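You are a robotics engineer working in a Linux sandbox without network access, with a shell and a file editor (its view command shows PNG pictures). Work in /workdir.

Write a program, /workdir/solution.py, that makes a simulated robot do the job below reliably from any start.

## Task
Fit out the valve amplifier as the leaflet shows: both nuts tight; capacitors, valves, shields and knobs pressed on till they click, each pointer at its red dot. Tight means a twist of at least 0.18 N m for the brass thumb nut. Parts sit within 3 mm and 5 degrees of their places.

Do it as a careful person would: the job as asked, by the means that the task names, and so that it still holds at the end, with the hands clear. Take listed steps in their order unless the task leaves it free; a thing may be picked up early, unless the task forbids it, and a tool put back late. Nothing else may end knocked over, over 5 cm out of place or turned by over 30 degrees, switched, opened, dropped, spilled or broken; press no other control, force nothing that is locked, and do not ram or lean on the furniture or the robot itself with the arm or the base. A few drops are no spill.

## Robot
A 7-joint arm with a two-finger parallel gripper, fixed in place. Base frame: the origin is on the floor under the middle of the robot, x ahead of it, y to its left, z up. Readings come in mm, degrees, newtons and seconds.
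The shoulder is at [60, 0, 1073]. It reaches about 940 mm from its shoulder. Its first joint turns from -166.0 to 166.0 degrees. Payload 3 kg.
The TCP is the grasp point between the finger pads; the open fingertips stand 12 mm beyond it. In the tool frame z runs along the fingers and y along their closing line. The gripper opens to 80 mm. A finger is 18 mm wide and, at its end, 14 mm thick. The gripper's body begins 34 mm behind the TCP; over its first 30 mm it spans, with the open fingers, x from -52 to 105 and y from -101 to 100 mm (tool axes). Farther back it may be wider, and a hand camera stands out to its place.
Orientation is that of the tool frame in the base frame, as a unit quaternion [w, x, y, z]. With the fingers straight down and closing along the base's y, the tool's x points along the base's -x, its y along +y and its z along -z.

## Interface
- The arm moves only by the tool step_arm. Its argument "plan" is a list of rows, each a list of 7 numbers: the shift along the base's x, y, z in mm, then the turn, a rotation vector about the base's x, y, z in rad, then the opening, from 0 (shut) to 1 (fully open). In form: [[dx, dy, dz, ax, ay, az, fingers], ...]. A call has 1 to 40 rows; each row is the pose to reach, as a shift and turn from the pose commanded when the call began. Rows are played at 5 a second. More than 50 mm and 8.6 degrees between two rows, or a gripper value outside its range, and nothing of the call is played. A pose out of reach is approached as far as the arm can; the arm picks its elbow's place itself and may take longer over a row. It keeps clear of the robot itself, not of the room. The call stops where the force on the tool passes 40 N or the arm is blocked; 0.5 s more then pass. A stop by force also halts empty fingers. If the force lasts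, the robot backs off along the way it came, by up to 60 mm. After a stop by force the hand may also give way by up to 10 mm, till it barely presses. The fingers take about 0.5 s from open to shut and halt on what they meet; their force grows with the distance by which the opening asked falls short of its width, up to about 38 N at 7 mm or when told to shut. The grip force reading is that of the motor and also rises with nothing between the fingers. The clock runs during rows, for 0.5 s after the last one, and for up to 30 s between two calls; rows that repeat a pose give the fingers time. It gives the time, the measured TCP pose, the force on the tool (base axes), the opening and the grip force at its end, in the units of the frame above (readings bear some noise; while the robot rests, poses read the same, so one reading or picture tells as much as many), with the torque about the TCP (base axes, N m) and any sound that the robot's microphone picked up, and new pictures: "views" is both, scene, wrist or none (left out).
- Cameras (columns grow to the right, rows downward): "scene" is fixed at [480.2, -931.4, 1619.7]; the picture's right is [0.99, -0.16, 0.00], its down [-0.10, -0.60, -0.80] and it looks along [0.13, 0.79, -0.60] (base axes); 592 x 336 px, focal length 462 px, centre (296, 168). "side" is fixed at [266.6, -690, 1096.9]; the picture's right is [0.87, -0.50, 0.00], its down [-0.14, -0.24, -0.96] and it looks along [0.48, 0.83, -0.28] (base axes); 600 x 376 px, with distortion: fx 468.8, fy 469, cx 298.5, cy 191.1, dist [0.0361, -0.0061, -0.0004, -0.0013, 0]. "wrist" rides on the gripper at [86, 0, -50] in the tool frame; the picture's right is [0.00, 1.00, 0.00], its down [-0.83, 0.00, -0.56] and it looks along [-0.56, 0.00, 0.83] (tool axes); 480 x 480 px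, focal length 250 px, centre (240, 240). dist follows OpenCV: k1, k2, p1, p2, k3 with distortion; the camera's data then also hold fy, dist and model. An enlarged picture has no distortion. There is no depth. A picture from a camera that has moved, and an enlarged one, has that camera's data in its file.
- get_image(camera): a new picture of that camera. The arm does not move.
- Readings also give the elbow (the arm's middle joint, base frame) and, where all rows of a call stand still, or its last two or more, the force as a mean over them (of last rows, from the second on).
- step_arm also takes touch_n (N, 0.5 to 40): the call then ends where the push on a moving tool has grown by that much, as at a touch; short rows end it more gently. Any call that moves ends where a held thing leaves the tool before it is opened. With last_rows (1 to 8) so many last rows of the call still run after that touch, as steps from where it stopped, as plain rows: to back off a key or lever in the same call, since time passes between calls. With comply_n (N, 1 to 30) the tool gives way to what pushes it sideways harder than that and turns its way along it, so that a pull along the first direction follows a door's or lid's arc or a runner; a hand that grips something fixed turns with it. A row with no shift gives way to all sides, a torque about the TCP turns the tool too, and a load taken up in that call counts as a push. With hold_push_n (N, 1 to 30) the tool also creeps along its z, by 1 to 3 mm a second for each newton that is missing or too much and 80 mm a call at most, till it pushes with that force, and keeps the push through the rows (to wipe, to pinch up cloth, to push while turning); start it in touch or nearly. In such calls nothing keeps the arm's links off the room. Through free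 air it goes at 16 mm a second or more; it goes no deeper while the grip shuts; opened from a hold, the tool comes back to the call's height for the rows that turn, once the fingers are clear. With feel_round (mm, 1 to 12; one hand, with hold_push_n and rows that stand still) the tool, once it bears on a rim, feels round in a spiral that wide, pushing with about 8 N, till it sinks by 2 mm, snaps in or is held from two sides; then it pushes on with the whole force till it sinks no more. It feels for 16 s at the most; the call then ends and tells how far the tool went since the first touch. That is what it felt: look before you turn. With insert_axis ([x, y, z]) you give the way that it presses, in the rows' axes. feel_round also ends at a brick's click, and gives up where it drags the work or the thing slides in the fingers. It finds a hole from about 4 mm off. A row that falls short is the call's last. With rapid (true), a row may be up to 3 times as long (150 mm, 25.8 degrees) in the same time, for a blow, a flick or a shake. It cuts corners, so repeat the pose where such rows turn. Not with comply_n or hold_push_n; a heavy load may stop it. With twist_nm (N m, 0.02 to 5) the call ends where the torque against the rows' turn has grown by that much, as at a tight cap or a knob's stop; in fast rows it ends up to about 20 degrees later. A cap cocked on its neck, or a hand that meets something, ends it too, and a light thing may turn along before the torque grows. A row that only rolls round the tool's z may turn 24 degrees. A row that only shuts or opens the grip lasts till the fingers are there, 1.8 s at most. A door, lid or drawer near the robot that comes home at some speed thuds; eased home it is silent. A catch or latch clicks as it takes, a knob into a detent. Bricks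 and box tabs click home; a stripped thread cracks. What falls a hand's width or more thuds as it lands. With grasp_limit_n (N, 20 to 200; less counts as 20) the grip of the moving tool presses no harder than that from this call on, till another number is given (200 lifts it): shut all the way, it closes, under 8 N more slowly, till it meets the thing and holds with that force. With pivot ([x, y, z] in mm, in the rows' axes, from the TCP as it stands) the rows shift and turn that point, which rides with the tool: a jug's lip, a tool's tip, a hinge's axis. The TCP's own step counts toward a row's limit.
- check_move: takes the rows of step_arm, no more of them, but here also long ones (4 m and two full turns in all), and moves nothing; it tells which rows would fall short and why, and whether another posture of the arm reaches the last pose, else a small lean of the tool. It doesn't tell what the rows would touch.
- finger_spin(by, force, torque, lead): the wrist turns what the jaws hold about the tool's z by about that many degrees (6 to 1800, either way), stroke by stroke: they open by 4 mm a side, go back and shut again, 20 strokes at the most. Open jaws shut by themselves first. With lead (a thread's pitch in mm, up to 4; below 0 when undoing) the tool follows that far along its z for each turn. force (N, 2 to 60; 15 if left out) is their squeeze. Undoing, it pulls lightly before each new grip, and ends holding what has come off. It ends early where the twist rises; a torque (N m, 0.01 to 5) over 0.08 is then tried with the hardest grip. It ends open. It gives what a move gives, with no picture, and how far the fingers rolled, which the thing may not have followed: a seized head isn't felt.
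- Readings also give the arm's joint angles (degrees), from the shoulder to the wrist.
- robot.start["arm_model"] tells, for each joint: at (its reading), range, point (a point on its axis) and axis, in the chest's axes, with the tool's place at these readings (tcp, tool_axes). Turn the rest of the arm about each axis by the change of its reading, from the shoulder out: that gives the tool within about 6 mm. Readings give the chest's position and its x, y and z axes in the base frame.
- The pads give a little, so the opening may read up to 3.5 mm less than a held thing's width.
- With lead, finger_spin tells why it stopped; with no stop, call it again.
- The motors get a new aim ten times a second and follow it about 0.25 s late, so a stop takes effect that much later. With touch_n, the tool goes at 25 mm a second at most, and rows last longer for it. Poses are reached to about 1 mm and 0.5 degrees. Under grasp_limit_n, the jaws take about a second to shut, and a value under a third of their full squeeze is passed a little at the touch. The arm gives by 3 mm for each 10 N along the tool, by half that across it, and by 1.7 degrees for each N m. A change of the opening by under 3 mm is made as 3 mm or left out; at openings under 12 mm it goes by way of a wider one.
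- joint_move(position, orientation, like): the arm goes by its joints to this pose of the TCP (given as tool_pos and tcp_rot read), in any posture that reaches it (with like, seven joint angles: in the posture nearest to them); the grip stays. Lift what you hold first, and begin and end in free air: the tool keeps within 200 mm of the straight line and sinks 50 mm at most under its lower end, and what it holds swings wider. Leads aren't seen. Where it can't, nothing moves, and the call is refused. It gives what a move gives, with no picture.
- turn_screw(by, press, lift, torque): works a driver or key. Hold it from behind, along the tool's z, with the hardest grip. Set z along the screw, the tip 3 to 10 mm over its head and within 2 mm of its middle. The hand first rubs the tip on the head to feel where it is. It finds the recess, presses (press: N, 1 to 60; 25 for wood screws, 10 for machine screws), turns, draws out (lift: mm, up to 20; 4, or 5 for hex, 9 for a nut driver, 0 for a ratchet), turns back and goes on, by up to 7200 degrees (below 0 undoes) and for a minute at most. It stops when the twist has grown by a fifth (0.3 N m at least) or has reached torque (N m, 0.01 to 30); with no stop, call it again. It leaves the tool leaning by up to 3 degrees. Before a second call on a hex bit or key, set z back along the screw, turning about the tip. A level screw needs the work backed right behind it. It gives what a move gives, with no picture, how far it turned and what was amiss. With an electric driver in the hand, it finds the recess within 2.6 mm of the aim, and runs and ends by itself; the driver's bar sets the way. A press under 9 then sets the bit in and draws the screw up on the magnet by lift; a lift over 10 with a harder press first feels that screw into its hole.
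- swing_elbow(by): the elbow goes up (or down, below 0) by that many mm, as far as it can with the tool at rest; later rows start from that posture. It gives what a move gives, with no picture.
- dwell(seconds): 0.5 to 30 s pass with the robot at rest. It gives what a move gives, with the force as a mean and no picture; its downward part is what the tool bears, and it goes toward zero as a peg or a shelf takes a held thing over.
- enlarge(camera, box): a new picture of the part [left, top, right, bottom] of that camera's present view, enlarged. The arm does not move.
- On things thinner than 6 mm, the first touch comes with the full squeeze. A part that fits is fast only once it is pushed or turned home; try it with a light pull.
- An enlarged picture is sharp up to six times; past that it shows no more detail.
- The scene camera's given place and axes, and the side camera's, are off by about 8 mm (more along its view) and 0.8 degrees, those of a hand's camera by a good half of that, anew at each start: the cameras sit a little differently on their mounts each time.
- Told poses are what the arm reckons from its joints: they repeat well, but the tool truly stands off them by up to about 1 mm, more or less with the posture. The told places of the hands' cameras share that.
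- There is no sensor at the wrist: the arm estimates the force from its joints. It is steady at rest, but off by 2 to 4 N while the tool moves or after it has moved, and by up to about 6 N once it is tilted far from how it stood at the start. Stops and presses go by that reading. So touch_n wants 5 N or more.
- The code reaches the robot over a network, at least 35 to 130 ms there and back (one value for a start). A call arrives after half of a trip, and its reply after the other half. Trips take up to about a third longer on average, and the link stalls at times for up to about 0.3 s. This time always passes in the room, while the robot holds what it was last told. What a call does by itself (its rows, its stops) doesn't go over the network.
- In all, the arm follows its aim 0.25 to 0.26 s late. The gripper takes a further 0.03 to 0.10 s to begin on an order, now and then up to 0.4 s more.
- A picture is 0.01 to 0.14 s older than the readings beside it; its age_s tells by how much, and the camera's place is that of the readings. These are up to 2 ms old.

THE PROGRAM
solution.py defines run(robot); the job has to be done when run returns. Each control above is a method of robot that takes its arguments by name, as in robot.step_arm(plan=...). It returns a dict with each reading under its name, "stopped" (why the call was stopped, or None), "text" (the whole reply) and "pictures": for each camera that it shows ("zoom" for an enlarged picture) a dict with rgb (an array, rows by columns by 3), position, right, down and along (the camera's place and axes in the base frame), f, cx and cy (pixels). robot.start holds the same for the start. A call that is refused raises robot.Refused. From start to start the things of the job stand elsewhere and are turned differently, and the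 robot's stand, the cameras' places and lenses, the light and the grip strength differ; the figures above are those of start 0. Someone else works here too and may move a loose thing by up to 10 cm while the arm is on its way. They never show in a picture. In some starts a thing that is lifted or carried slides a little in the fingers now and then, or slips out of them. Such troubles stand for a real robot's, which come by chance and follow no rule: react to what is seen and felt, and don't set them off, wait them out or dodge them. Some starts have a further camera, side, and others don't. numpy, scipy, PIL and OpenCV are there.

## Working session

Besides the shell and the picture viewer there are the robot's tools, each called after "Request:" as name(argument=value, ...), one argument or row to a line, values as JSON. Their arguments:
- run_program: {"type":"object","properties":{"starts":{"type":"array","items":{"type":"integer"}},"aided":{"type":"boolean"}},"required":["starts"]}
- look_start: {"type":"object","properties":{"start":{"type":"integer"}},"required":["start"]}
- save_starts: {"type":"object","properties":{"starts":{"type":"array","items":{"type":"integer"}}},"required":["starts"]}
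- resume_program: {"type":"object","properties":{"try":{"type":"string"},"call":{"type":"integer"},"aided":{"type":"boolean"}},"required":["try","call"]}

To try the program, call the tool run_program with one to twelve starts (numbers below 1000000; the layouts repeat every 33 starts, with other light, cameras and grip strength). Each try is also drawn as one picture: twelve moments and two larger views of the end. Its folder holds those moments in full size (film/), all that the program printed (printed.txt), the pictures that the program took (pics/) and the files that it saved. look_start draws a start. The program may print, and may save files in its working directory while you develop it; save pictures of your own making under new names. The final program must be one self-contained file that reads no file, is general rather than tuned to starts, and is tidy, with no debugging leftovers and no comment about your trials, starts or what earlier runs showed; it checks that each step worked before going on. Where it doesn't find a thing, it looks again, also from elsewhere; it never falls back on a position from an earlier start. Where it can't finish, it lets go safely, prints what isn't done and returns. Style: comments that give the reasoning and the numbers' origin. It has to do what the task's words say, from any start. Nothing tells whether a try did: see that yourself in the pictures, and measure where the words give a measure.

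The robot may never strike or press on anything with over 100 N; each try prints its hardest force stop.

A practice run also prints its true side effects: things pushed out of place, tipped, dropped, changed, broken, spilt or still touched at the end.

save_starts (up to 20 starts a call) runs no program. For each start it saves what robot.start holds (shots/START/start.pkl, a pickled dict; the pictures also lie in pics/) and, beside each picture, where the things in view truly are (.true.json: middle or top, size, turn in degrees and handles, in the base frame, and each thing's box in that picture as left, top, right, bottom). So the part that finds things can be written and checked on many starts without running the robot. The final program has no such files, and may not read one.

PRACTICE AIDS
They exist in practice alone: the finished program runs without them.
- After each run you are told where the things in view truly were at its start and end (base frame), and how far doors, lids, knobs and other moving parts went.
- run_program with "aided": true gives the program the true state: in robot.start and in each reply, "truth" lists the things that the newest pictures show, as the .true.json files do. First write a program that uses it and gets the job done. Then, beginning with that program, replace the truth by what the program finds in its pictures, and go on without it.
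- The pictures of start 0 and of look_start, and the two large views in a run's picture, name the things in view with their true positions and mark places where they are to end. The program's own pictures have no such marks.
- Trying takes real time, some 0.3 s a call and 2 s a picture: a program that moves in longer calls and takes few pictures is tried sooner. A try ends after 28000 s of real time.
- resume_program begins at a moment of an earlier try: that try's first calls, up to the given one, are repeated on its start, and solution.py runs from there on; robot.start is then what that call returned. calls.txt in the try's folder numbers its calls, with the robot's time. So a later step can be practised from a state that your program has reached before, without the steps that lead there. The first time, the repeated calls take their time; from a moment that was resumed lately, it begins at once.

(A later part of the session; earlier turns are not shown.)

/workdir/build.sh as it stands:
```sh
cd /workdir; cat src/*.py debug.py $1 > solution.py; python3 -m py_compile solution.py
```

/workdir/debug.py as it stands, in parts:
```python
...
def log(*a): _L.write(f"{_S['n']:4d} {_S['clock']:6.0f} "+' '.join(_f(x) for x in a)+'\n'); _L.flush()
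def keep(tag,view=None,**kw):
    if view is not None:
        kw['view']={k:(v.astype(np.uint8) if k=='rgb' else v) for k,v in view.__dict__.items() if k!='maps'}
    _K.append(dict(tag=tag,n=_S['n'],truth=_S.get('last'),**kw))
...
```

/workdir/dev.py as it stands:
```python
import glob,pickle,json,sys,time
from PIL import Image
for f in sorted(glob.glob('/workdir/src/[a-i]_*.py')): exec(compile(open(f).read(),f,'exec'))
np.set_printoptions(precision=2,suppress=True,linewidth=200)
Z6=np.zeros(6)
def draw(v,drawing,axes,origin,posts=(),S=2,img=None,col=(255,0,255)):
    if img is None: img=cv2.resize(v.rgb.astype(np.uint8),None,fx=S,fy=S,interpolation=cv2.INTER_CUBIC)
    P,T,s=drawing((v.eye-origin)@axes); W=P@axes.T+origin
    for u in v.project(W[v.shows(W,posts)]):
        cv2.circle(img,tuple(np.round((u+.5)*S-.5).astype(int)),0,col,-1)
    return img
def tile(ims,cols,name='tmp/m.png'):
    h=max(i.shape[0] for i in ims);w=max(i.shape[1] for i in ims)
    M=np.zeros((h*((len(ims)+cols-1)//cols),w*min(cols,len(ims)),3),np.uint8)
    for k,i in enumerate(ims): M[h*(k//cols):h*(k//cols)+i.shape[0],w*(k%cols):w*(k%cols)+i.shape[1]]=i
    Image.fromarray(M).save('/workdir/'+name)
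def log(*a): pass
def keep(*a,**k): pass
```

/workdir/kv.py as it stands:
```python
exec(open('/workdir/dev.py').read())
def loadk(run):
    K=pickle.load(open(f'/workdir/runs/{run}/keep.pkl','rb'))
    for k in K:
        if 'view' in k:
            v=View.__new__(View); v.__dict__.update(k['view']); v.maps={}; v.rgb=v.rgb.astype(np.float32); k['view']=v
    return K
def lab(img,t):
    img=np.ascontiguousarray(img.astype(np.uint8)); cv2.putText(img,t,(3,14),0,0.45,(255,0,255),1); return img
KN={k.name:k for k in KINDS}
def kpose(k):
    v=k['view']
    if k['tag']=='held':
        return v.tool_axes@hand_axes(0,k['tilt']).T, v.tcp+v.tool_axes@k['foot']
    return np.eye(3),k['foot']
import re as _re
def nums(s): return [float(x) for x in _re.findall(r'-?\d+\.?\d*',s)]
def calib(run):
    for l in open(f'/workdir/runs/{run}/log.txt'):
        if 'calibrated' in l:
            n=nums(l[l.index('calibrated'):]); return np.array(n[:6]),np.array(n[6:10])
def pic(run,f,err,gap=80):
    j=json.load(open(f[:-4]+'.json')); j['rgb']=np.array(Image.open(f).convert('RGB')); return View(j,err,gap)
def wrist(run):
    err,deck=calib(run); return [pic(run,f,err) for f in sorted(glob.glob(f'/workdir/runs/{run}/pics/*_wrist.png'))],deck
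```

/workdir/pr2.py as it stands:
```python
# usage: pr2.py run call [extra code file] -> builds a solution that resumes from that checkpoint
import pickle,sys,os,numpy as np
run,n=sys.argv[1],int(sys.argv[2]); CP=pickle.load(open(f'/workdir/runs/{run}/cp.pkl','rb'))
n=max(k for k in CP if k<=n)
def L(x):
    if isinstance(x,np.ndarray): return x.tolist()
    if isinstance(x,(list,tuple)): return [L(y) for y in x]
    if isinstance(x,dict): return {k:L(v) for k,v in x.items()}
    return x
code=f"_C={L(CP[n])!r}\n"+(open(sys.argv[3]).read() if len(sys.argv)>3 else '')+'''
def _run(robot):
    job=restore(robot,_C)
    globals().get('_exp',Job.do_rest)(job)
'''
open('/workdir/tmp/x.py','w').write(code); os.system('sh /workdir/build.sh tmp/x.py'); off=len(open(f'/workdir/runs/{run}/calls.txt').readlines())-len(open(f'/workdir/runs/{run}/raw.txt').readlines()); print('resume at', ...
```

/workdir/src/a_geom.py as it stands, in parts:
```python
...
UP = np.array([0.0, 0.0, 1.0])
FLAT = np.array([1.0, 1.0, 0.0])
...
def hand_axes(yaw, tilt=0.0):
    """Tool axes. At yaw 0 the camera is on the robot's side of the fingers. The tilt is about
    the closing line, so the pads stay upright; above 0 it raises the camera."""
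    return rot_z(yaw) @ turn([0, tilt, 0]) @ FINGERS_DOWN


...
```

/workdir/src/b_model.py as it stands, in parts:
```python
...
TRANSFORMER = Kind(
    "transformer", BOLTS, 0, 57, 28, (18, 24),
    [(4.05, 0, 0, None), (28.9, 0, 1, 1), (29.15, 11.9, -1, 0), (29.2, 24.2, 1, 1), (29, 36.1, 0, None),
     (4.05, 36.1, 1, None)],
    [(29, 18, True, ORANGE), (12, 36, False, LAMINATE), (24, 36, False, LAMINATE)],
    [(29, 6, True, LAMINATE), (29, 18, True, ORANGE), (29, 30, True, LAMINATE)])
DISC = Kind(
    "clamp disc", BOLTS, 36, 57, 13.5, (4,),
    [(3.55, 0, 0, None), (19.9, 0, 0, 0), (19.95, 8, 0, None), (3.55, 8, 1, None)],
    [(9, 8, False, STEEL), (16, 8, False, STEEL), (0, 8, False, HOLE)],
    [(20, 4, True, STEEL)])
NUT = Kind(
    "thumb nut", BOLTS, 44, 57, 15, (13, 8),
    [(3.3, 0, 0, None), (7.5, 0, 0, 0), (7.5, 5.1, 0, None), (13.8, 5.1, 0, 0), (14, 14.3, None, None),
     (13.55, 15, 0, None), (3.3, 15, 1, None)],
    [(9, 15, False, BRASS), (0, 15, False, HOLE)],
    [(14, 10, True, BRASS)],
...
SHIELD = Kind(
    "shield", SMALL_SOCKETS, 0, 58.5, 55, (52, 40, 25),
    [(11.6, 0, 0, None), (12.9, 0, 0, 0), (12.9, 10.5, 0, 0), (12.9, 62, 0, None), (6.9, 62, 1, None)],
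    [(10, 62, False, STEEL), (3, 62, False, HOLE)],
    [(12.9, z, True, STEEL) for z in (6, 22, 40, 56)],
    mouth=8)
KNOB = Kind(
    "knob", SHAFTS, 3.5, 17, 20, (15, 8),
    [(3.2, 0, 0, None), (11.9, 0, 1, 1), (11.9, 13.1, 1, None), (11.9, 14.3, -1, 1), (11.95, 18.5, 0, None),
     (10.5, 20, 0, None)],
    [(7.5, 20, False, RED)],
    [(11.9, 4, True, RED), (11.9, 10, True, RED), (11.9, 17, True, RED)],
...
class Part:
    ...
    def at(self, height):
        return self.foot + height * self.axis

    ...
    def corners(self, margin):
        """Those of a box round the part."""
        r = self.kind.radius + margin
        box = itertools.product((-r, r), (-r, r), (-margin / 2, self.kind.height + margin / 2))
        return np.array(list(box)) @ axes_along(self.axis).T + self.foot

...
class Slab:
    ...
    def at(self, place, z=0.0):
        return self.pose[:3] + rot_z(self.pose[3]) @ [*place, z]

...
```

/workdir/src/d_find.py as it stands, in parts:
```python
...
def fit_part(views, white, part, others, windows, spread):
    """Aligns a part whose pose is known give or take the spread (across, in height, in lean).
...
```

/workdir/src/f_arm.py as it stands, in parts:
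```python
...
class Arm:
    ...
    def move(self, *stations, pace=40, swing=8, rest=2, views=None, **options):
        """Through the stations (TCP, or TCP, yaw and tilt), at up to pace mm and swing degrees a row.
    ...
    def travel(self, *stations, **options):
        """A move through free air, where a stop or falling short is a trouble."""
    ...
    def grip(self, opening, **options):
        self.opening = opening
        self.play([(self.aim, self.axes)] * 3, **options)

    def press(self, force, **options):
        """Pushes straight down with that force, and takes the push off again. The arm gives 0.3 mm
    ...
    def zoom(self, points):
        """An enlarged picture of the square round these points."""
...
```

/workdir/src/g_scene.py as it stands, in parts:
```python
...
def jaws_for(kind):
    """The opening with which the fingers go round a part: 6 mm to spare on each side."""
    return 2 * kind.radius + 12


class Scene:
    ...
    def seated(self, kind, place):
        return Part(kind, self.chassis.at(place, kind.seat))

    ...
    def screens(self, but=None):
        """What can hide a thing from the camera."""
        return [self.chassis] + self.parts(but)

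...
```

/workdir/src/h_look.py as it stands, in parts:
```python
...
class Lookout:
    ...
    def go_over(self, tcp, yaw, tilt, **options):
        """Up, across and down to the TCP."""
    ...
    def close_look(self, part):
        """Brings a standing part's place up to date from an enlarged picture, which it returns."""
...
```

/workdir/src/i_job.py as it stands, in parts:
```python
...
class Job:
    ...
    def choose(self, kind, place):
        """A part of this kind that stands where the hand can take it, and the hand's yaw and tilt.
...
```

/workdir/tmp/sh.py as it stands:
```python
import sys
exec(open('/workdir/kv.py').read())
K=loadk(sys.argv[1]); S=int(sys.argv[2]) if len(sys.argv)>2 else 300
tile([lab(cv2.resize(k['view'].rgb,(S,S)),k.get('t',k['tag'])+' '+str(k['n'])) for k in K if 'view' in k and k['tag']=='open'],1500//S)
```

Request:
resume_program(
  try="027_start0",
  call=253,
)

```text
start 0: the program ran to its end; ended at 968 s after 19 calls; force stops 0; side effects: va shield2 is still touched; picture: runs/030_start0/film.png
truly, at the start (base frame, mm): amplifier chassis middle [698.0, 122.0, 794.0], turned -92.0 degrees; ring transformer middle [799.0, -148.0, 763.0], turned -91.0 degrees; clamp disc middle [719.0, -147.0, 749.0], turned -91.0 degrees; ring transformer middle [798.0, -252.0, 763.0], turned -91.0 degrees; clamp disc middle [718.0, -251.0, 749.0], turned -91.0 degrees; small valve middle [666.0, 502.0, 773.0], turned -90.0 degrees; valve shield middle [598.0, 502.0, 776.0], turned -90.0 degrees; small valve middle [666.0, 430.0, 773.0], turned -90.0 degrees; valve shield middle [598.0, 430.0, 776.0], turned -90.0 degrees; small valve middle [666.0, 358.0, 773.0], turned -90.0 degrees; valve shield middle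 [598.0, 358.0, 776.0], turned -90.0 degrees; rectifier valve middle [734.0, 502.0, 791.0], turned -90.0 degrees; power valve middle [734.0, 430.0, 786.0], turned -90.0 degrees; power valve middle [734.0, 358.0, 786.0], turned -90.0 degrees; can capacitor middle [802.0, 502.0, 770.0], turned -90.0 degrees; can capacitor middle [802.0, 358.0, 770.0], turned -90.0 degrees
truly, at the end (base frame, mm): amplifier chassis middle [697.0, 123.0, 794.0], turned -91.0 degrees; ring transformer middle [754.0, 6.0, 810.0], turned -59.0 degrees; clamp disc middle [754.0, 7.0, 832.0], turned -38.0 degrees; ring transformer middle [761.0, 237.0, 810.0], turned -43.0 degrees; clamp disc middle [761.0, 236.0, 832.0], turned -40.0 degrees; small valve middle [634.0, 249.0, 822.0], turned -40.0 degrees; valve shield middle [539.0, 502.0, 776.0], turned -90.0 degrees; small valve middle [633.0, 196.0, 822.0], turned -141.0 degrees; valve shield middle [539.0, 430.0, 776.0], turned -90.0 degrees; valve shield middle [632.0, 147.0, 834.0], turned -132.0 degrees; rectifier valve middle [695.0, 198.0, 840.0], turned -112.0 degrees; power valve middle [693.0, 123.0, 835.0], turned -117.0 degrees; power valve middle [691.0, 48.0, 834.0], turned -118.0 degrees; can capacitor middle [762.0, 151.0, 817.0], turned -72.0 degrees; can capacitor middle [760.0, 91.0, 817.0], turned -98.0 degrees; pointer knob middle [600.0, -125.0, 755.0], turned -56.0 degrees
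```

```bash
cd /workdir; cat runs/030_start0/log.txt; python3 tmp/sh.py 030_start0
```

```text
   2    946 x4 35.70 [6.6, -3.4, 0.5] [-1.59  0.24  0.8 ] [0.18, -0.15, 0.22]
   4    948 x8 35.70 [18.9, -3.7, -3.4] [-3.29 -1.46  1.1 ] [0.1, -0.47, 0.08]
   6    951 x-4 35.70 [2.0, -3.6, 0.0] [-1.49  1.44 -0.2 ] [0.25, -0.26, 0.12]
   8    954 x-8 36.00 [-6.6, -1.4, 4.2] [ 4.21  1.74 -0.3 ] [0.16, 0.19, 0.2]
  10    956 x0 36.00 [-2.0, -0.5, 2.5] [ 1.91 -0.56  0.4 ] [0.25, 0.14, 0.14]
  12    959 yaw20 36.00 [-0.5, 0.9, 2.7] [ 1.01 -0.46  0.2 ] [0.15, 0.2, 0.15]
  14    963 yaw-20 36.00 [-0.1, -1.2, 0.0] [ 0.31 -0.66  0.  ] [0.13, -0.04, 0.03]
  16    966 yaw0 36.00 [0.1, 0.4, 1.9] [-0.19  0.54 -0.2 ] [0.11, 0.01, -0.04]
  18    968 up 36.00 [-0.8, -0.3, -0.3] [0.21 0.04 9.2 ] [0.12, -0.12, 0.07]
```

View /workdir/tmp/m.png

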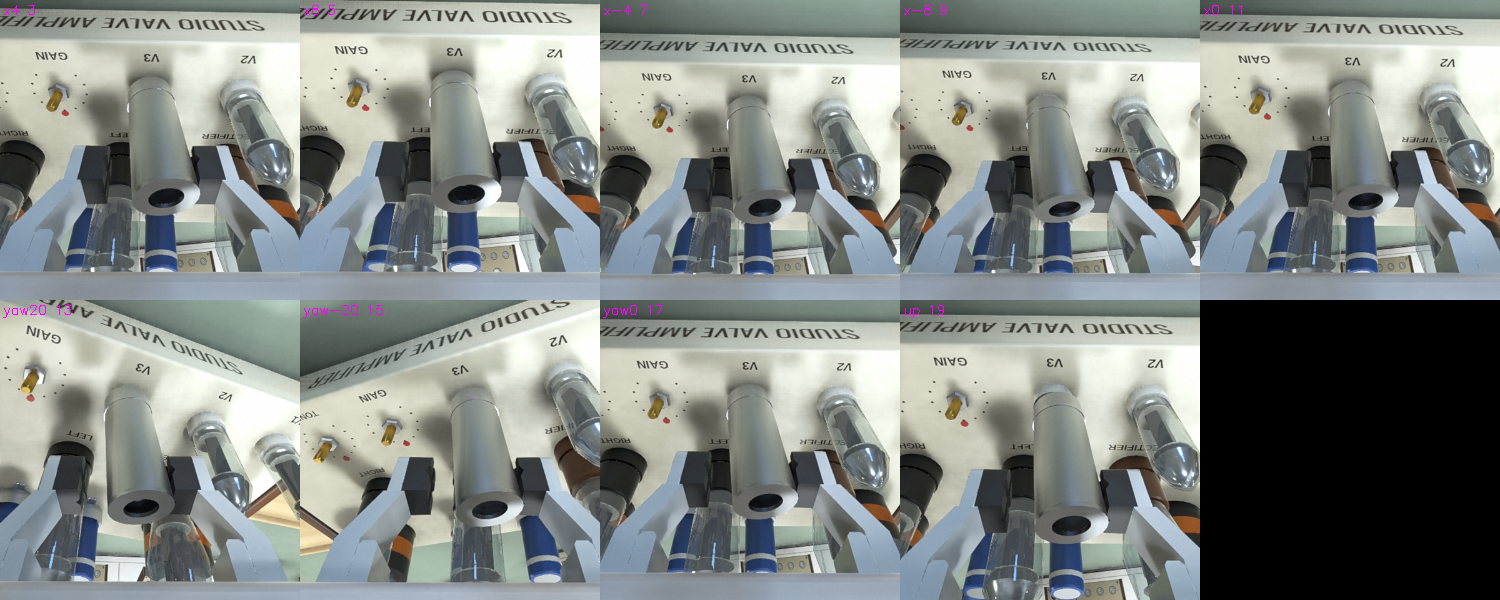

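```bash
cd /workdir; cat > tmp/e5.py <<'E'
def _exp(job):
    arm,scene,lk=job.arm,job.scene,job.lookout
    place=SHIELD.places[0]
    p0=arm.aim.copy(); x=arm.axes[:,0]; yaw=arm.yaw
    def shot(t):
        log(t,arm.gap,arm.reply['wrist_force'],arm.tcp-p0,arm.reply['ft_torque'],arm.clicked)
        keep('open',t=t,view=arm.zoom(scene.seated(SHIELD,place).corners(25)))
    arm.grip(0,grasp_limit_n=200); shot('shut')
    arm.press(30); shot('pressed')
    arm.grip(31); shot('31')
    arm.grip(36); shot('36')
    arm.grip(42); shot('42')
    for k in range(3):
        arm.move(arm.aim+4*UP,pace=2); shot('up')
E
python3 pr2.py 027_start0 241 tmp/e5.py
```

```text
resume at 241 fitted 14
```

Request:
resume_program(
  try="027_start0",
  call=253,
)

```text
start 0: the program ran to its end; ended at 961 s after 18 calls; force stops 0; side effects: va shield2 is still touched; picture: runs/031_start0/film.png
truly, at the start (base frame, mm): amplifier chassis middle [698.0, 122.0, 794.0], turned -92.0 degrees; ring transformer middle [799.0, -148.0, 763.0], turned -91.0 degrees; clamp disc middle [719.0, -147.0, 749.0], turned -91.0 degrees; ring transformer middle [798.0, -252.0, 763.0], turned -91.0 degrees; clamp disc middle [718.0, -251.0, 749.0], turned -91.0 degrees; small valve middle [666.0, 502.0, 773.0], turned -90.0 degrees; valve shield middle [598.0, 502.0, 776.0], turned -90.0 degrees; small valve middle [666.0, 430.0, 773.0], turned -90.0 degrees; valve shield middle [598.0, 430.0, 776.0], turned -90.0 degrees; small valve middle [666.0, 358.0, 773.0], turned -90.0 degrees; valve shield middle [598.0, 358.0, 776.0], turned -90.0 degrees; rectifier valve middle [734.0, 502.0, 791.0], turned -90.0 degrees; power valve middle [734.0, 430.0, 786.0],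 turned -90.0 degrees; power valve middle [734.0, 358.0, 786.0], turned -90.0 degrees; can capacitor middle [802.0, 502.0, 770.0], turned -90.0 degrees; can capacitor middle [802.0, 358.0, 770.0], turned -90.0 degrees
truly, at the end (base frame, mm): amplifier chassis middle [696.0, 124.0, 794.0], turned -92.0 degrees; ring transformer middle [752.0, 8.0, 810.0], turned -59.0 degrees; clamp disc middle [752.0, 8.0, 832.0], turned -39.0 degrees; ring transformer middle [761.0, 238.0, 810.0], turned -44.0 degrees; clamp disc middle [761.0, 237.0, 832.0], turned -40.0 degrees; small valve middle [635.0, 252.0, 822.0], turned -40.0 degrees; valve shield middle [539.0, 502.0, 776.0], turned -90.0 degrees; small valve middle [633.0, 199.0, 822.0], turned -142.0 degrees; valve shield middle [539.0, 430.0, 776.0], turned -90.0 degrees; small valve middle [631.0, 147.0, 822.0], turned -97.0 degrees; valve shield middle [631.0, 146.0, 823.0], turned -134.0 degrees; rectifier valve middle [695.0, 200.0, 840.0], turned -113.0 degrees; power valve middle [692.0, 125.0, 835.0], turned -118.0 degrees; power valve middle [690.0, 50.0, 834.0], turned -119.0 degrees; can capacitor middle [761.0, 152.0, 817.0], turned -73.0 degrees; can capacitor middle [759.0, 92.0, 817.0], turned -99.0 degrees
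```

```bash
cd /workdir; cat runs/031_start0/log.txt; python3 tmp/sh.py 031_start0 370
```

```text
   2    945 shut 25.20 [0.0, 0.3, 1.6] [0.11 1.34 0.6 ] [0.15, -0.03, 0.2] False
   5    948 pressed 24.90 [-4.7, -4.0, 11.2] [-0.49 -0.16 -0.6 ] [0.79, -0.01, 0.24] True
   7    950 31 30.40 [-2.7, -5.7, 0.9] [-0.49 -2.66 -0.7 ] [0.41, -0.13, 0.01] True
   9    952 36 35.10 [-0.4, -5.9, -0.4] [-0.59 -5.16 -0.8 ] [0.33, 0.08, 0.03] True
  11    954 42 40.90 [-0.8, -7.9, 0.4] [-0.59 -7.86 -0.7 ] [0.45, 0.01, 0.06] True
  13    956 up 39.40 [-8.0, -19.3, 5.4] [-0.59 -6.96 -0.6 ] [0.59, -0.17, 0.07] True
  15    958 up 39.40 [-4.6, -18.2, -2.9] [-0.69 -7.06 -0.5 ] [0.46, -0.26, 0.06] True
  17    961 up 40.00 [-3.0, -14.4, -10.8] [-1.29 -4.96 -0.2 ] [0.33, -0.5, 0.01] True
```

View /workdir/tmp/m.png

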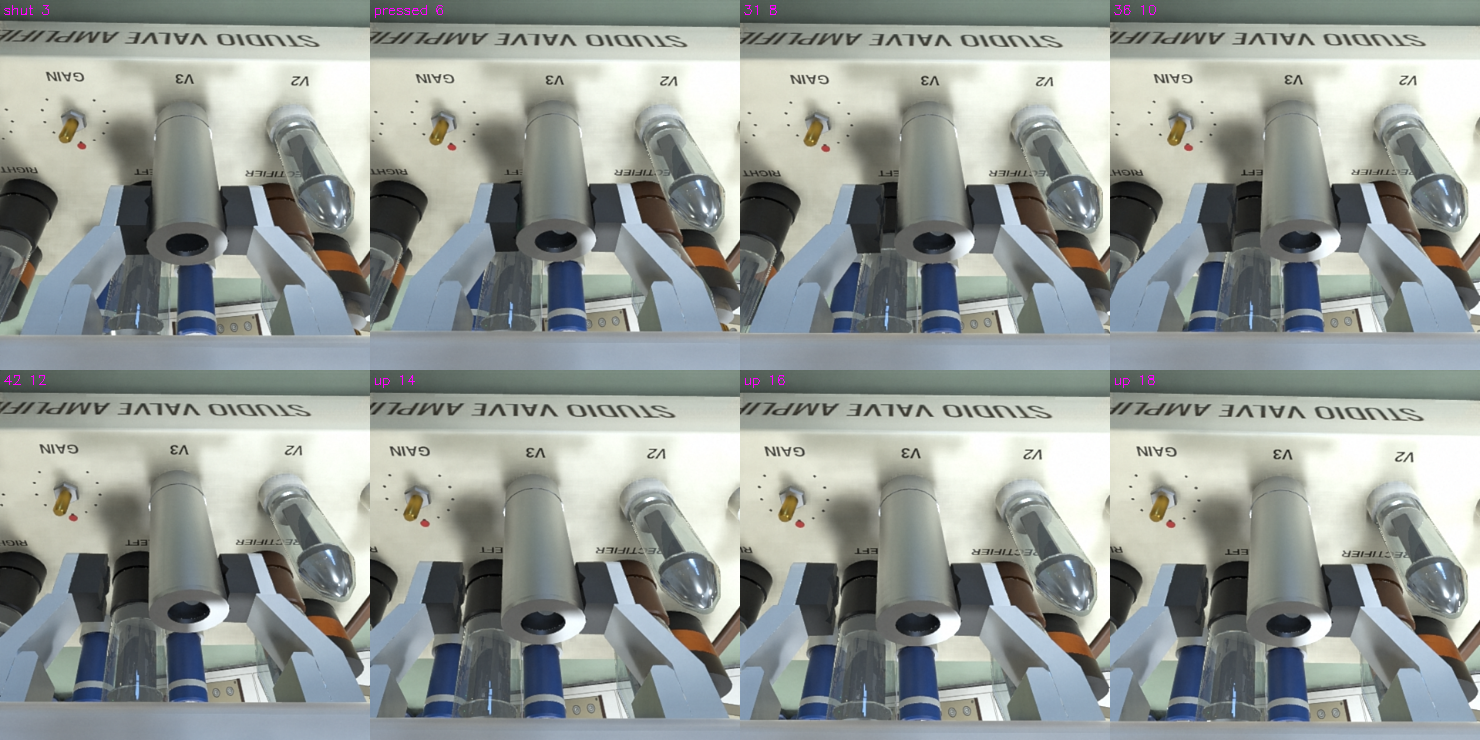

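```bash
cd /workdir; cat > tmp/e5.py <<'E'
def _exp(job):
    arm,scene,lk=job.arm,job.scene,job.lookout
    p0=arm.aim.copy(); x=arm.axes[:,0]; yaw=arm.yaw
    def shot(t):
        log(t,arm.gap,arm.reply['wrist_force'],arm.tcp-p0,arm.reply['ft_torque'],arm.clicked)
        keep('open',t=t,view=arm.zoom(Part(SHIELD,p0-55*UP).corners(15)))
    shot('as is')
    arm.grip(36); shot('36')
    arm.move(arm.aim+8*UP,pace=2); shot('up')
E
python3 pr2.py 027_start0 241 tmp/e5.py
```

```text
resume at 241 fitted 14
```

Request:
resume_program(
  try="027_start0",
  call=247,
)

```text
start 0: the program ran to its end; ended at 929 s after 6 calls; force stops 0; side effects: va shield2 is still touched; picture: runs/032_start0/film.png
truly, at the start (base frame, mm): amplifier chassis middle [698.0, 122.0, 794.0], turned -92.0 degrees; ring transformer middle [799.0, -148.0, 763.0], turned -91.0 degrees; clamp disc middle [719.0, -147.0, 749.0], turned -91.0 degrees; ring transformer middle [798.0, -252.0, 763.0], turned -91.0 degrees; clamp disc middle [718.0, -251.0, 749.0], turned -91.0 degrees; small valve middle [666.0, 502.0, 773.0], turned -90.0 degrees; valve shield middle [598.0, 502.0, 776.0], turned -90.0 degrees; small valve middle [666.0, 430.0, 773.0], turned -90.0 degrees; valve shield middle [598.0, 430.0, 776.0], turned -90.0 degrees; small valve middle [666.0, 358.0, 773.0], turned -90.0 degrees; valve shield middle [598.0, 358.0, 776.0], turned -90.0 degrees; rectifier valve middle [734.0, 502.0, 791.0], turned -90.0 degrees; power valve middle [734.0, 430.0, 786.0], turned -90.0 degrees; power valve middle [734.0, 358.0, 786.0], turned -90.0 degrees; can capacitor middle [802.0, 502.0, 770.0], turned -90.0 degrees; can capacitor middle [802.0, 358.0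, 770.0], turned -90.0 degrees
truly, at the end (base frame, mm): amplifier chassis middle [697.0, 122.0, 794.0], turned -91.0 degrees; ring transformer middle [754.0, 6.0, 810.0], turned -59.0 degrees; clamp disc middle [754.0, 7.0, 832.0], turned -38.0 degrees; ring transformer middle [761.0, 237.0, 810.0], turned -43.0 degrees; clamp disc middle [761.0, 236.0, 832.0], turned -40.0 degrees; small valve middle [634.0, 249.0, 822.0], turned -40.0 degrees; valve shield middle [539.0, 502.0, 776.0], turned -90.0 degrees; small valve middle [633.0, 196.0, 822.0], turned -141.0 degrees; valve shield middle [539.0, 430.0, 776.0], turned -90.0 degrees; small valve middle [632.0, 143.0, 822.0], turned -96.0 degrees; valve shield middle [535.0, 363.0, 784.0], turned -90.0 degrees; rectifier valve middle [695.0, 198.0, 840.0], turned -112.0 degrees; power valve middle [693.0, 123.0, 835.0], turned -117.0 degrees; power valve middle [691.0, 48.0, 835.0], turned -118.0 degrees; can capacitor middle [762.0, 151.0, 817.0], turned -72.0 degrees; can capacitor middle [760.0, 91.0, 817.0], turned -98.0 degrees
```

Request:
resume_program(
  try="027_start0",
  call=251,
)

```text
start 0: the program ran to its end; ended at 944 s after 6 calls; force stops 0; side effects: va shield2 is still touched; picture: runs/033_start0/film.png
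truly, at the start (base frame, mm): amplifier chassis middle [698.0, 122.0, 794.0], turned -92.0 degrees; ring transformer middle [799.0, -148.0, 763.0], turned -91.0 degrees; clamp disc middle [719.0, -147.0, 749.0], turned -91.0 degrees; ring transformer middle [798.0, -252.0, 763.0], turned -91.0 degrees; clamp disc middle [718.0, -251.0, 749.0], turned -91.0 degrees; small valve middle [666.0, 502.0, 773.0], turned -90.0 degrees; valve shield middle [598.0, 502.0, 776.0], turned -90.0 degrees; small valve middle [666.0, 430.0, 773.0], turned -90.0 degrees; valve shield middle [598.0, 430.0, 776.0], turned -90.0 degrees; small valve middle [666.0, 358.0, 773.0], turned -90.0 degrees; valve shield middle [598.0, 358.0, 776.0], turned -90.0 degrees; rectifier valve middle [734.0, 502.0, 791.0], turned -90.0 degrees; power valve middle [734.0, 430.0, 786.0], turned -90.0 degrees; power valve middle [734.0, 358.0, 786.0], turned -90.0 degrees; can capacitor middle [802.0, 502.0, 770.0], turned -90.0 degrees; can capacitor middle [802.0, 358.0, 770.0], turned -90.0 degrees
truly, at the end (base frame, mm): amplifier chassis middle [697.0, 122.0, 794.0], turned -91.0 degrees; ring transformer middle [754.0, 6.0, 810.0], turned -59.0 degrees; clamp disc middle [754.0, 7.0, 832.0], turned -38.0 degrees; ring transformer middle [761.0, 237.0, 810.0], turned -43.0 degrees; clamp disc middle [761.0, 236.0, 832.0], turned -40.0 degrees; small valve middle [634.0, 249.0, 822.0], turned -40.0 degrees; valve shield middle [539.0, 502.0, 776.0], turned -90.0 degrees; small valve middle [633.0, 196.0, 822.0], turned -141.0 degrees; valve shield middle [539.0, 430.0, 776.0], turned -90.0 degrees; small valve middle [631.0, 145.0, 822.0], turned -96.0 degrees; valve shield middle [631.0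, 147.0, 839.0], turned -133.0 degrees; rectifier valve middle [695.0, 198.0, 840.0], turned -112.0 degrees; power valve middle [693.0, 123.0, 835.0], turned -117.0 degrees; power valve middle [691.0, 48.0, 835.0], turned -118.0 degrees; can capacitor middle [762.0, 151.0, 817.0], turned -72.0 degrees; can capacitor middle [760.0, 91.0, 817.0], turned -98.0 degrees
```

```bash
cd /workdir; cat runs/03[23]_start0/log.txt; python3 - <<'E'
exec(open('/workdir/kv.py').read())
K=loadk('032_start0')+loadk('033_start0'); S=480
tile([lab(cv2.resize(k['view'].rgb,(S,S)),k.get('t',k['tag'])+' '+str(k['n'])) for k in K if 'view' in k and k['tag']=='open'],3)
E
```

```text
   1    925 as is 25.20 [-0.4, -0.3, 3.3] [-0.17  0.22 -0.08] [0.16, 0.0, 0.14] False
   3    926 36 36.00 [0.3, -1.0, 3.0] [ 0.33 -0.38 -0.08] [0.1, -0.02, 0.16] False
   5    929 up 36.00 [-0.2, -1.9, -0.8] [-0.37  0.72  7.42] [0.27, -0.01, 0.03] False
   1    940 as is 25.20 [0.3, 1.0, -0.5] [0.18 0.17 0.05] [0.16, -0.04, 0.19] False
   3    941 36 36.00 [0.4, -2.1, -0.7] [ 0.18 -0.33 -0.15] [0.0, 0.05, 0.11] False
   5    944 up 36.00 [1.0, -2.1, -1.1] [ 0.38 -0.23  7.65] [0.12, 0.16, -0.05] False
```

View /workdir/tmp/m.png

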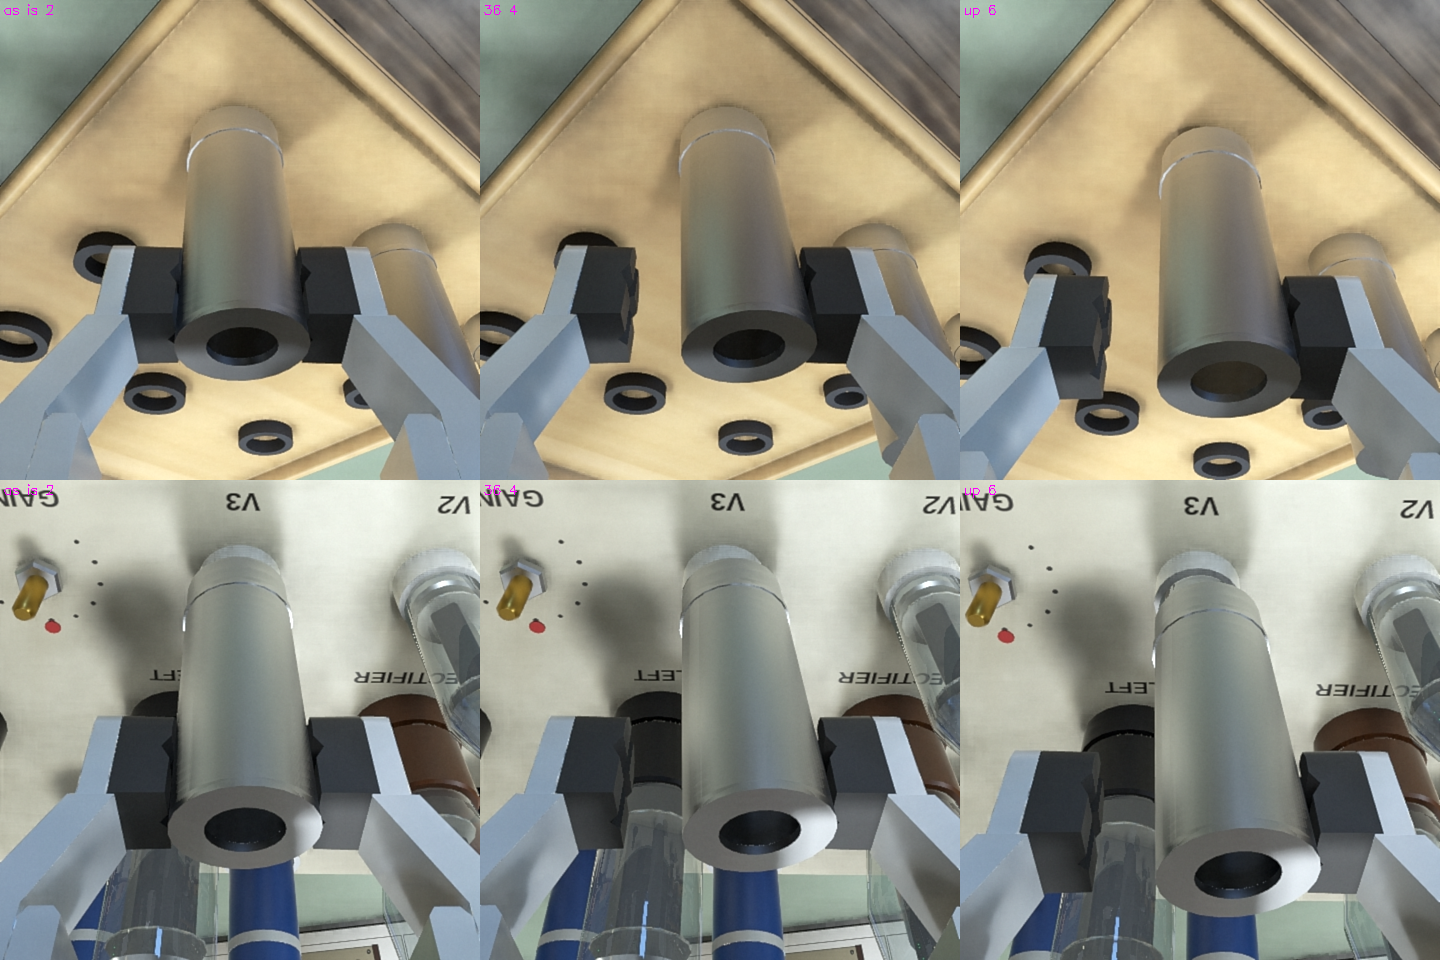

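```bash
cd /workdir; cat > tmp/e6.py <<'E'
def _exp(job):
    arm,scene,lk=job.arm,job.scene,job.lookout
    for kind,aside,n in ((KNOB,0,30),(DISC,0,30),(TRANSFORMER,0,20),(SHIELD,5.5,40),(SHIELD,0,40)):
        part,yaw0,tilt=job.choose(kind,kind.places[0])
        arm.opening=jaws_for(kind)
        lk.go_over(part.at(kind.height+30),yaw0,tilt); lk.close_look(part)
        out=[]
        for i in range(n):
            yaw=yaw0+((i*0.618034)%1-0.5)*24
            tcp=part.at(kind.grip)-aside*hand_axes(yaw,0)[:,0]
            arm.move((tcp,yaw,tilt),pace=10)
            arm.grip(0,grasp_limit_n=20 if kind is SHIELD else 200); g=arm.gap
            arm.grip(jaws_for(kind)); F=arm.reply['wrist_force']
            arm.move(tcp+4*UP,pace=4)
            f0=part.foot.copy(); v=arm.zoom(part.corners(10))
            seen,share,tint=fit_part([v],lk.white,part,scene.screens(part),(4,2,1,0.6),(3,3,3))
            d=(seen.middle-part.middle)@hand_axes(yaw,0)
            log('try',kind.name,aside,yaw,g,d,share,F)
            if abs(d[1])>2.5 or abs(d[2])>2.5 or share<0.5: keep('open',t=kind.name+str(i),view=v)
            if abs(d[1])>2.5 and abs(d[2])>2.5: return
            if share>0.6: part.foot=seen.middle*FLAT+f0[2]*UP
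        arm.travel(arm.aim+40*UP)
E
python3 pr2.py 027_start5 20 tmp/e6.py
```

```text
resume at 11 fitted 0
```

Request:
resume_program(
  try="027_start5",
  call=11,
)

```text
start 5: the program ran to its end; ended at 216 s after 128 calls; force stops 0; side effects: none; picture: runs/034_start5/film.png
truly, at the start (base frame, mm): amplifier chassis middle [601.0, 64.0, 794.0], turned -93.0 degrees; ring transformer middle [684.0, -222.0, 763.0], turned -92.0 degrees; clamp disc middle [604.0, -220.0, 749.0], turned -92.0 degrees; ring transformer middle [680.0, -326.0, 763.0], turned -92.0 degrees; clamp disc middle [600.0, -323.0, 749.0], turned -92.0 degrees; small valve middle [572.0, 454.0, 773.0], turned -92.0 degrees; valve shield middle [504.0, 457.0, 776.0], turned -92.0 degrees; small valve middle [569.0, 382.0, 773.0], turned -92.0 degrees; valve shield middle [501.0, 385.0, 776.0], turned -92.0 degrees; small valve middle [567.0, 310.0, 773.0], turned -92.0 degrees; valve shield middle [499.0, 313.0, 776.0], turned -92.0 degrees; rectifier valve middle [640.0, 452.0, 791.0], turned -92.0 degrees; power valve middle [637.0, 380.0, 786.0], turned -92.0 degrees; power valve middle [634.0, 308.0, 786.0], turned -92.0 degrees; can capacitor middle [708.0, 449.0, 770.0], turned -92.0 degrees; can capacitor middle [702.0, 305.0, 770.0], turned -92.0 degrees
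truly, at the end (base frame, mm): amplifier chassis middle [601.0, 64.0, 794.0], turned -93.0 degrees; ring transformer middle [684.0, -222.0, 763.0], turned -92.0 degrees; clamp disc middle [604.0, -220.0, 749.0], turned -92.0 degrees; ring transformer middle [680.0, -326.0, 763.0], turned -92.0 degrees; clamp disc middle [600.0, -323.0, 749.0], turned -92.0 degrees; small valve middle [572.0, 454.0, 773.0], turned -92.0 degrees; valve shield middle [504.0, 457.0, 776.0], turned -92.0 degrees; small valve middle [569.0, 382.0, 773.0], turned -92.0 degrees; valve shield middle [501.0, 385.0, 776.0], turned -92.0 degrees; small valve middle [567.0, 310.0, 773.0], turned -92.0 degrees; valve shield middle [499.0, 313.0, 776.0], turned -92.0 degrees; rectifier valve middle [640.0, 452.0, 791.0], turned -92.0 degrees; power valve middle [637.0, 380.0, 786.0], turned -92.0 degrees; power valve middle [634.0, 308.0, 786.0], turned -92.0 degrees; can capacitor middle [708.0, 449.0, 770.0], turned -92.0 degrees; can capacitor middle [702.0, 305.0, 770.0], turned -92.0 degrees
```

```bash
cd /workdir; grep try runs/034_start5/log.txt | awk '{$1="";$2="";$3="";print}' | sed 's/\] \([01]\.[0-9]*\) .*/] \1/' | cut -c1-60 | paste - - | column -t -s$'\t' | cut -c1-130
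```

```text
bash: column: command not found
```

```bash
cd /workdir; cut -c12-90 runs/034_start5/log.txt; python3 tmp/sh.py 034_start5 400
```

```text
 plan knob 5.83 -59.88 0
 close knob [ 484.47 -197.21  744.22] [-0.1  -0.29  0.04] 0.94 0.96
 try knob 0 -71.88 22.60 [0.37 0.07 0.1 ] 0.95 [-0.5, -2.0, 0.3]
 try knob 0 -57.05 23.00 [-0.11 -0.17 -0.26] 0.96 [-2.1, -2.3, 0.7]
 try knob 0 -66.22 23.00 [-0.1   0.59 -0.12] 0.95 [0.7, -3.5, 1.8]
 try knob 0 -51.38 23.00 [-0.04  0.59 -0.2 ] 0.98 [0.1, -2.4, 0.6]
 try knob 0 -60.55 23.00 [ 0.18  0.11 -0.26] 0.98 [-0.8, -1.7, -1.0]
 try knob 0 -69.72 22.60 [-0.    0.21 -0.31] 0.96 [-1.1, -2.1, 1.2]
 try knob 0 -54.89 23.00 [-0.12 -0.04 -0.18] 0.98 [-0.2, -1.5, 1.8]
 try knob 0 -64.05 23.00 [-0.03  0.19 -0.36] 0.97 [0.0, -2.5, 1.3]
 try knob 0 -49.22 23.00 [ 0.02 -0.27 -0.26] 0.98 [0.5, -1.6, 1.2]
 try knob 0 -58.39 23.00 [-0.08  0.6  -0.1 ] 0.97 [-0.9, -1.7, 1.8]
 try knob 0 -67.55 22.60 [ 0.17 -0.03 -0.11] 0.95 [0.2, -2.1, 0.6]
 try knob 0 -52.72 23.00 [-0.2   0.81 -0.12] 0.98 [0.6, -0.6, -1.2]
 try knob 0 -61.89 23.00 [-0.01  0.33 -0.31] 0.96 [-0.3, -2.0, 0.3]
 try knob 0 -71.06 22.60 [ 0.04  0.2  -0.18] 0.96 [-1.6, -3.5, 1.6]
 try knob 0 -56.22 23.00 [ 0.17  0.14 -0.06] 0.96 [-1.9, -3.3, 1.5]
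 try knob 0 -65.39 23.00 [-0.15  0.49 -0.  ] 0.96 [-1.8, -2.6, 0.7]
 try knob 0 -50.56 23.00 [-0.19  0.02 -0.  ] 0.97 [-0.6, -2.7, 1.7]
 try knob 0 -59.72 23.00 [ 0.42 -0.01 -0.27] 0.98 [-0.3, -2.5, 0.2]
 try knob 0 -68.89 22.60 [ 0.01  0.79 -0.24] 0.95 [-1.4, -3.4, 0.3]
 try knob 0 -54.06 23.00 [ 0.07 -0.74 -0.2 ] 0.99 [-2.2, -2.8, 0.4]
 try knob 0 -63.23 23.00 [ 0.19  0.17 -0.19] 0.96 [0.0, -1.2, -0.7]
 try knob 0 -48.39 23.00 [-0.04  0.19 -0.04] 0.97 [-1.3, -0.2, 0.8]
 try knob 0 -57.56 23.00 [ 0.2   0.12 -0.31] 0.98 [-1.9, -2.6, 0.7]
 try knob 0 -66.73 23.00 [ 0.1   0.09 -0.2 ] 0.95 [-1.5, -1.9, 1.1]
 try knob 0 -51.89 22.60 [-7.64  4.96  6.8 ] 0.29 [-1.3, -1.1, 1.2]
```

View /workdir/tmp/m.png

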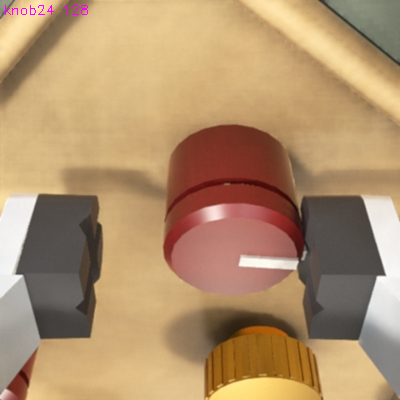

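```bash
cd /workdir; tail -12 runs/034_start5/raw.txt | cut -c1-220
```

```text
117 202.7 step_arm {} [487.7, -193.5, 768.4] F[-1.8, -1.8, -0.7] T[0.17, -0.37, -0.06] g35.9 j[2.5, 27.0, -21.4, 139.3, 32.3, 18.1, 9.8] []
118 202.7 enlarge {'camera': 'wrist', 'box': [160, 225, 326, 391]} None FNone TNone gNone jNone ['2.89 times; it has an f, cx and cy of its own']
119 205.0 step_arm {} [488.1, -193.5, 763.6] F[-1.4, -1.7, 0.9] T[0.16, -0.22, 0.01] g35.9 j[3.4, 28.1, -21.8, 139.0, 35.5, 17.5, 16.3] []
120 206.4 step_arm {'grasp_limit_n': 200} [488.1, -193.5, 763.5] F[-1.4, -1.8, 0.9] T[0.16, -0.21, 0.0] g23.0 j[3.4, 28.1, -21.8, 139.0, 35.5, 17.5, 16.3] []
121 207.8 step_arm {} [488.2, -193.5, 763.6] F[-1.5, -1.9, 1.1] T[0.17, -0.22, 0.0] g35.9 j[3.4, 28.1, -21.8, 139.0, 35.5, 17.5, 16.3] []
122 209.3 step_arm {} [487.9, -193.6, 767.7] F[-0.5, -1.6, 0.8] T[0.15, -0.05, -0.11] g35.9 j[4.0, 27.5, -22.5, 139.3, 34.9, 17.9, 16.8] []
123 209.3 enlarge {'camera': 'wrist', 'box': [165, 229, 325, 389]} None FNone TNone gNone jNone ['3.00 times; it has an f, cx and cy of its own']
124 211.5 step_arm {} [488.2, -193.4, 764.8] F[-1.2, -1.8, 0.8] T[0.16, -0.31, -0.05] g35.9 j[2.0, 27.6, -20.8, 139.1, 32.9, 17.7, 3.7] []
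125 212.9 step_arm {'grasp_limit_n': 200} [488.2, -193.4, 764.8] F[-1.3, -1.8, 0.8] T[0.16, -0.32, -0.05] g22.6 j[2.0, 27.6, -20.8, 139.1, 32.9, 17.7, 3.7] []
126 214.4 step_arm {} [488.2, -193.4, 764.6] F[-1.3, -1.1, 1.2] T[0.1, -0.31, -0.07] g35.9 j[2.0, 27.6, -20.8, 139.1, 32.9, 17.7, 3.7] []
127 215.8 step_arm {} [487.9, -193.4, 768.3] F[-1.7, -1.8, 0.9] T[0.17, -0.28, -0.1] g35.9 j[2.4, 27.1, -21.3, 139.3, 32.4, 18.0, 4.1] []
128 215.8 enlarge {'camera': 'wrist', 'box': [156, 223, 326, 393]} None FNone TNone gNone jNone ['2.82 times; it has an f, cx and cy of its own']
```

```bash
cd /workdir; cat > tmp/e6.py <<'E'
def _exp(job):
    arm,scene,lk=job.arm,job.scene,job.lookout
    for kind,aside,n in ((KNOB,5.5,80),(SHIELD,5.5,80),(DISC,0,48),(TRANSFORMER,0,32),(NUT,0,64)):
        part,yaw0,tilt=job.choose(kind,kind.places[0])
        arm.opening=jaws_for(kind)
        lk.go_over(part.at(kind.height+30),yaw0,tilt); lk.close_look(part)
        out=[]
        for i in range(n):
            yaw=yaw0+((i*0.618034)%1-0.5)*24
            tcp=part.at(kind.grip)-aside*hand_axes(yaw,0)[:,0]
            arm.move((tcp,yaw,tilt),pace=10,swing=8,rest=1)
            arm.grip(0,grasp_limit_n=200); out.append(arm.gap)
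            arm.grip(jaws_for(kind))
            if i%8<7: continue
            arm.move(tcp+4*UP,pace=4)
            f0=part.foot.copy(); v=arm.zoom(part.corners(10))
            seen,share,tint=fit_part([v],lk.white,part,scene.screens(part),(4,2,1,0.6),(3,3,3))
            d=(seen.middle-part.middle)@hand_axes(yaw,0)
            log('try',kind.name,aside,d,share,out); out=[]
            if abs(d[1])>2.5 or abs(d[2])>2.5 or share<0.5 or i==7: keep('open',t=kind.name+str(i),view=v)
            if abs(d[1])>2.5 and abs(d[2])>2.5: return
            if share>0.6: part.foot=seen.middle*FLAT+f0[2]*UP
        arm.travel(arm.aim+40*UP)
E
python3 pr2.py 027_start5 20 tmp/e6.py
```

```text
resume at 11 fitted 0
```

Request:
resume_program(
  try="027_start5",
  call=11,
)

```text
start 5: the program ran to its end; ended at 250 s after 133 calls; force stops 0; side effects: none; picture: runs/035_start5/film.png
truly, at the start (base frame, mm): amplifier chassis middle [601.0, 64.0, 794.0], turned -93.0 degrees; ring transformer middle [684.0, -222.0, 763.0], turned -92.0 degrees; clamp disc middle [604.0, -220.0, 749.0], turned -92.0 degrees; ring transformer middle [680.0, -326.0, 763.0], turned -92.0 degrees; clamp disc middle [600.0, -323.0, 749.0], turned -92.0 degrees; small valve middle [572.0, 454.0, 773.0], turned -92.0 degrees; valve shield middle [504.0, 457.0, 776.0], turned -92.0 degrees; small valve middle [569.0, 382.0, 773.0], turned -92.0 degrees; valve shield middle [501.0, 385.0, 776.0], turned -92.0 degrees; small valve middle [567.0, 310.0, 773.0], turned -92.0 degrees; valve shield middle [499.0, 313.0, 776.0], turned -92.0 degrees; rectifier valve middle [640.0, 452.0, 791.0], turned -92.0 degrees; power valve middle [637.0, 380.0, 786.0], turned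 -92.0 degrees; power valve middle [634.0, 308.0, 786.0], turned -92.0 degrees; can capacitor middle [708.0, 449.0, 770.0], turned -92.0 degrees; can capacitor middle [702.0, 305.0, 770.0], turned -92.0 degrees
truly, at the end (base frame, mm): amplifier chassis middle [601.0, 64.0, 794.0], turned -93.0 degrees; ring transformer middle [684.0, -222.0, 763.0], turned -92.0 degrees; clamp disc middle [604.0, -220.0, 749.0], turned -92.0 degrees; ring transformer middle [680.0, -326.0, 763.0], turned -92.0 degrees; clamp disc middle [600.0, -323.0, 749.0], turned -92.0 degrees; small valve middle [572.0, 454.0, 773.0], turned -92.0 degrees; valve shield middle [504.0, 457.0, 776.0], turned -92.0 degrees; small valve middle [569.0, 382.0, 773.0], turned -92.0 degrees; valve shield middle [501.0, 385.0, 776.0], turned -92.0 degrees; small valve middle [567.0, 310.0, 773.0], turned -92.0 degrees; valve shield middle [499.0, 313.0, 776.0], turned -92.0 degrees; rectifier valve middle [640.0, 452.0, 791.0], turned -92.0 degrees; power valve middle [637.0, 380.0, 786.0], turned -92.0 degrees; power valve middle [634.0, 308.0, 786.0], turned -92.0 degrees; can capacitor middle [708.0, 449.0, 770.0], turned -92.0 degrees; can capacitor middle [702.0, 305.0, 770.0], turned -92.0 degrees
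```

```bash
cd /workdir; cut -c12-130 runs/035_start5/log.txt; python3 tmp/sh.py 035_start5 370
```

```text
 plan knob 5.83 -59.88 0
 close knob [ 484.45 -197.17  744.22] [-0.12 -0.24  0.04] 0.94 0.96
 try knob 5.50 [ 0.35  0.2  -0.12] 0.97 [22.6, 23.0, 22.6, 22.6, 23.0, 22.6, 23.0, 23.0]
 try knob 5.50 [-0.32 -5.24  0.73] 0.56 [23.0, 23.0, 22.6, 23.0, 23.0, 22.6, 23.0, 22.6]
 try knob 5.50 [ 2.07  0.54 -0.35] 0.96 [22.6, 22.6, 22.6, 22.6, 23.0, 22.6, 23.0, 23.0]
 try knob 5.50 [-2.23 -0.61  0.12] 0.96 [23.0, 23.0, 22.6, 23.0, 23.0, 22.6, 23.0, 22.6]
 try knob 5.50 [-3.08  4.52  3.68] 0.26 [23.0, 23.0, 22.6, 23.0, 22.6, 23.0, 23.0, 22.6]
```

View /workdir/tmp/m.png

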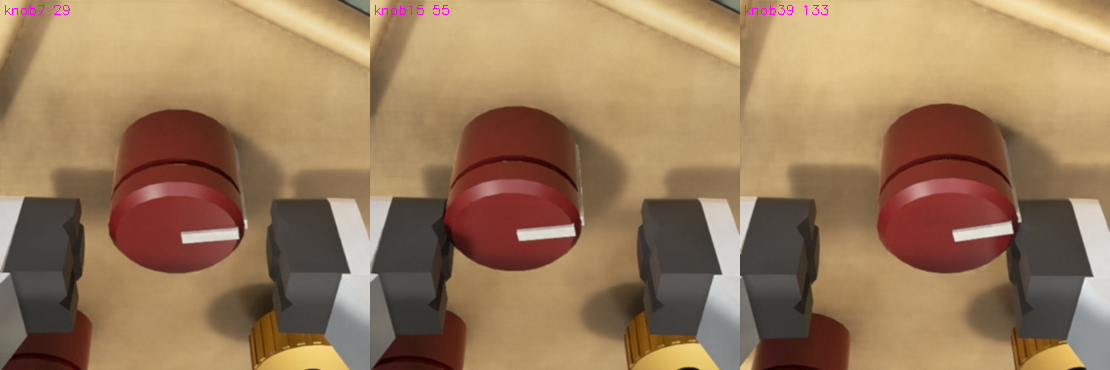

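```bash
cd /workdir; cat > tmp/e5.py <<'E'
def _exp(job):
    arm,scene,lk=job.arm,job.scene,job.lookout
    place=SHIELD.places[0]
    p0=arm.aim.copy(); x=arm.axes[:,0]; y=arm.axes[:,1]; yaw=arm.yaw
    def shot(t):
        log(t,arm.gap,arm.reply['wrist_force'],(arm.tcp-p0)@arm.axes,arm.reply['ft_torque'])
        keep('open',t=t,view=arm.zoom(scene.seated(SHIELD,place).corners(12)))
    for d in (-8,-11,-14,-17,-5,0):
        arm.move(p0+d*y,pace=2); shot(f'y{d}')
    arm.move(arm.aim+8*UP,pace=5,touch_n=8); shot('up')
E
python3 pr2.py 027_start0 241 tmp/e5.py
```

```text
resume at 241 fitted 14
```

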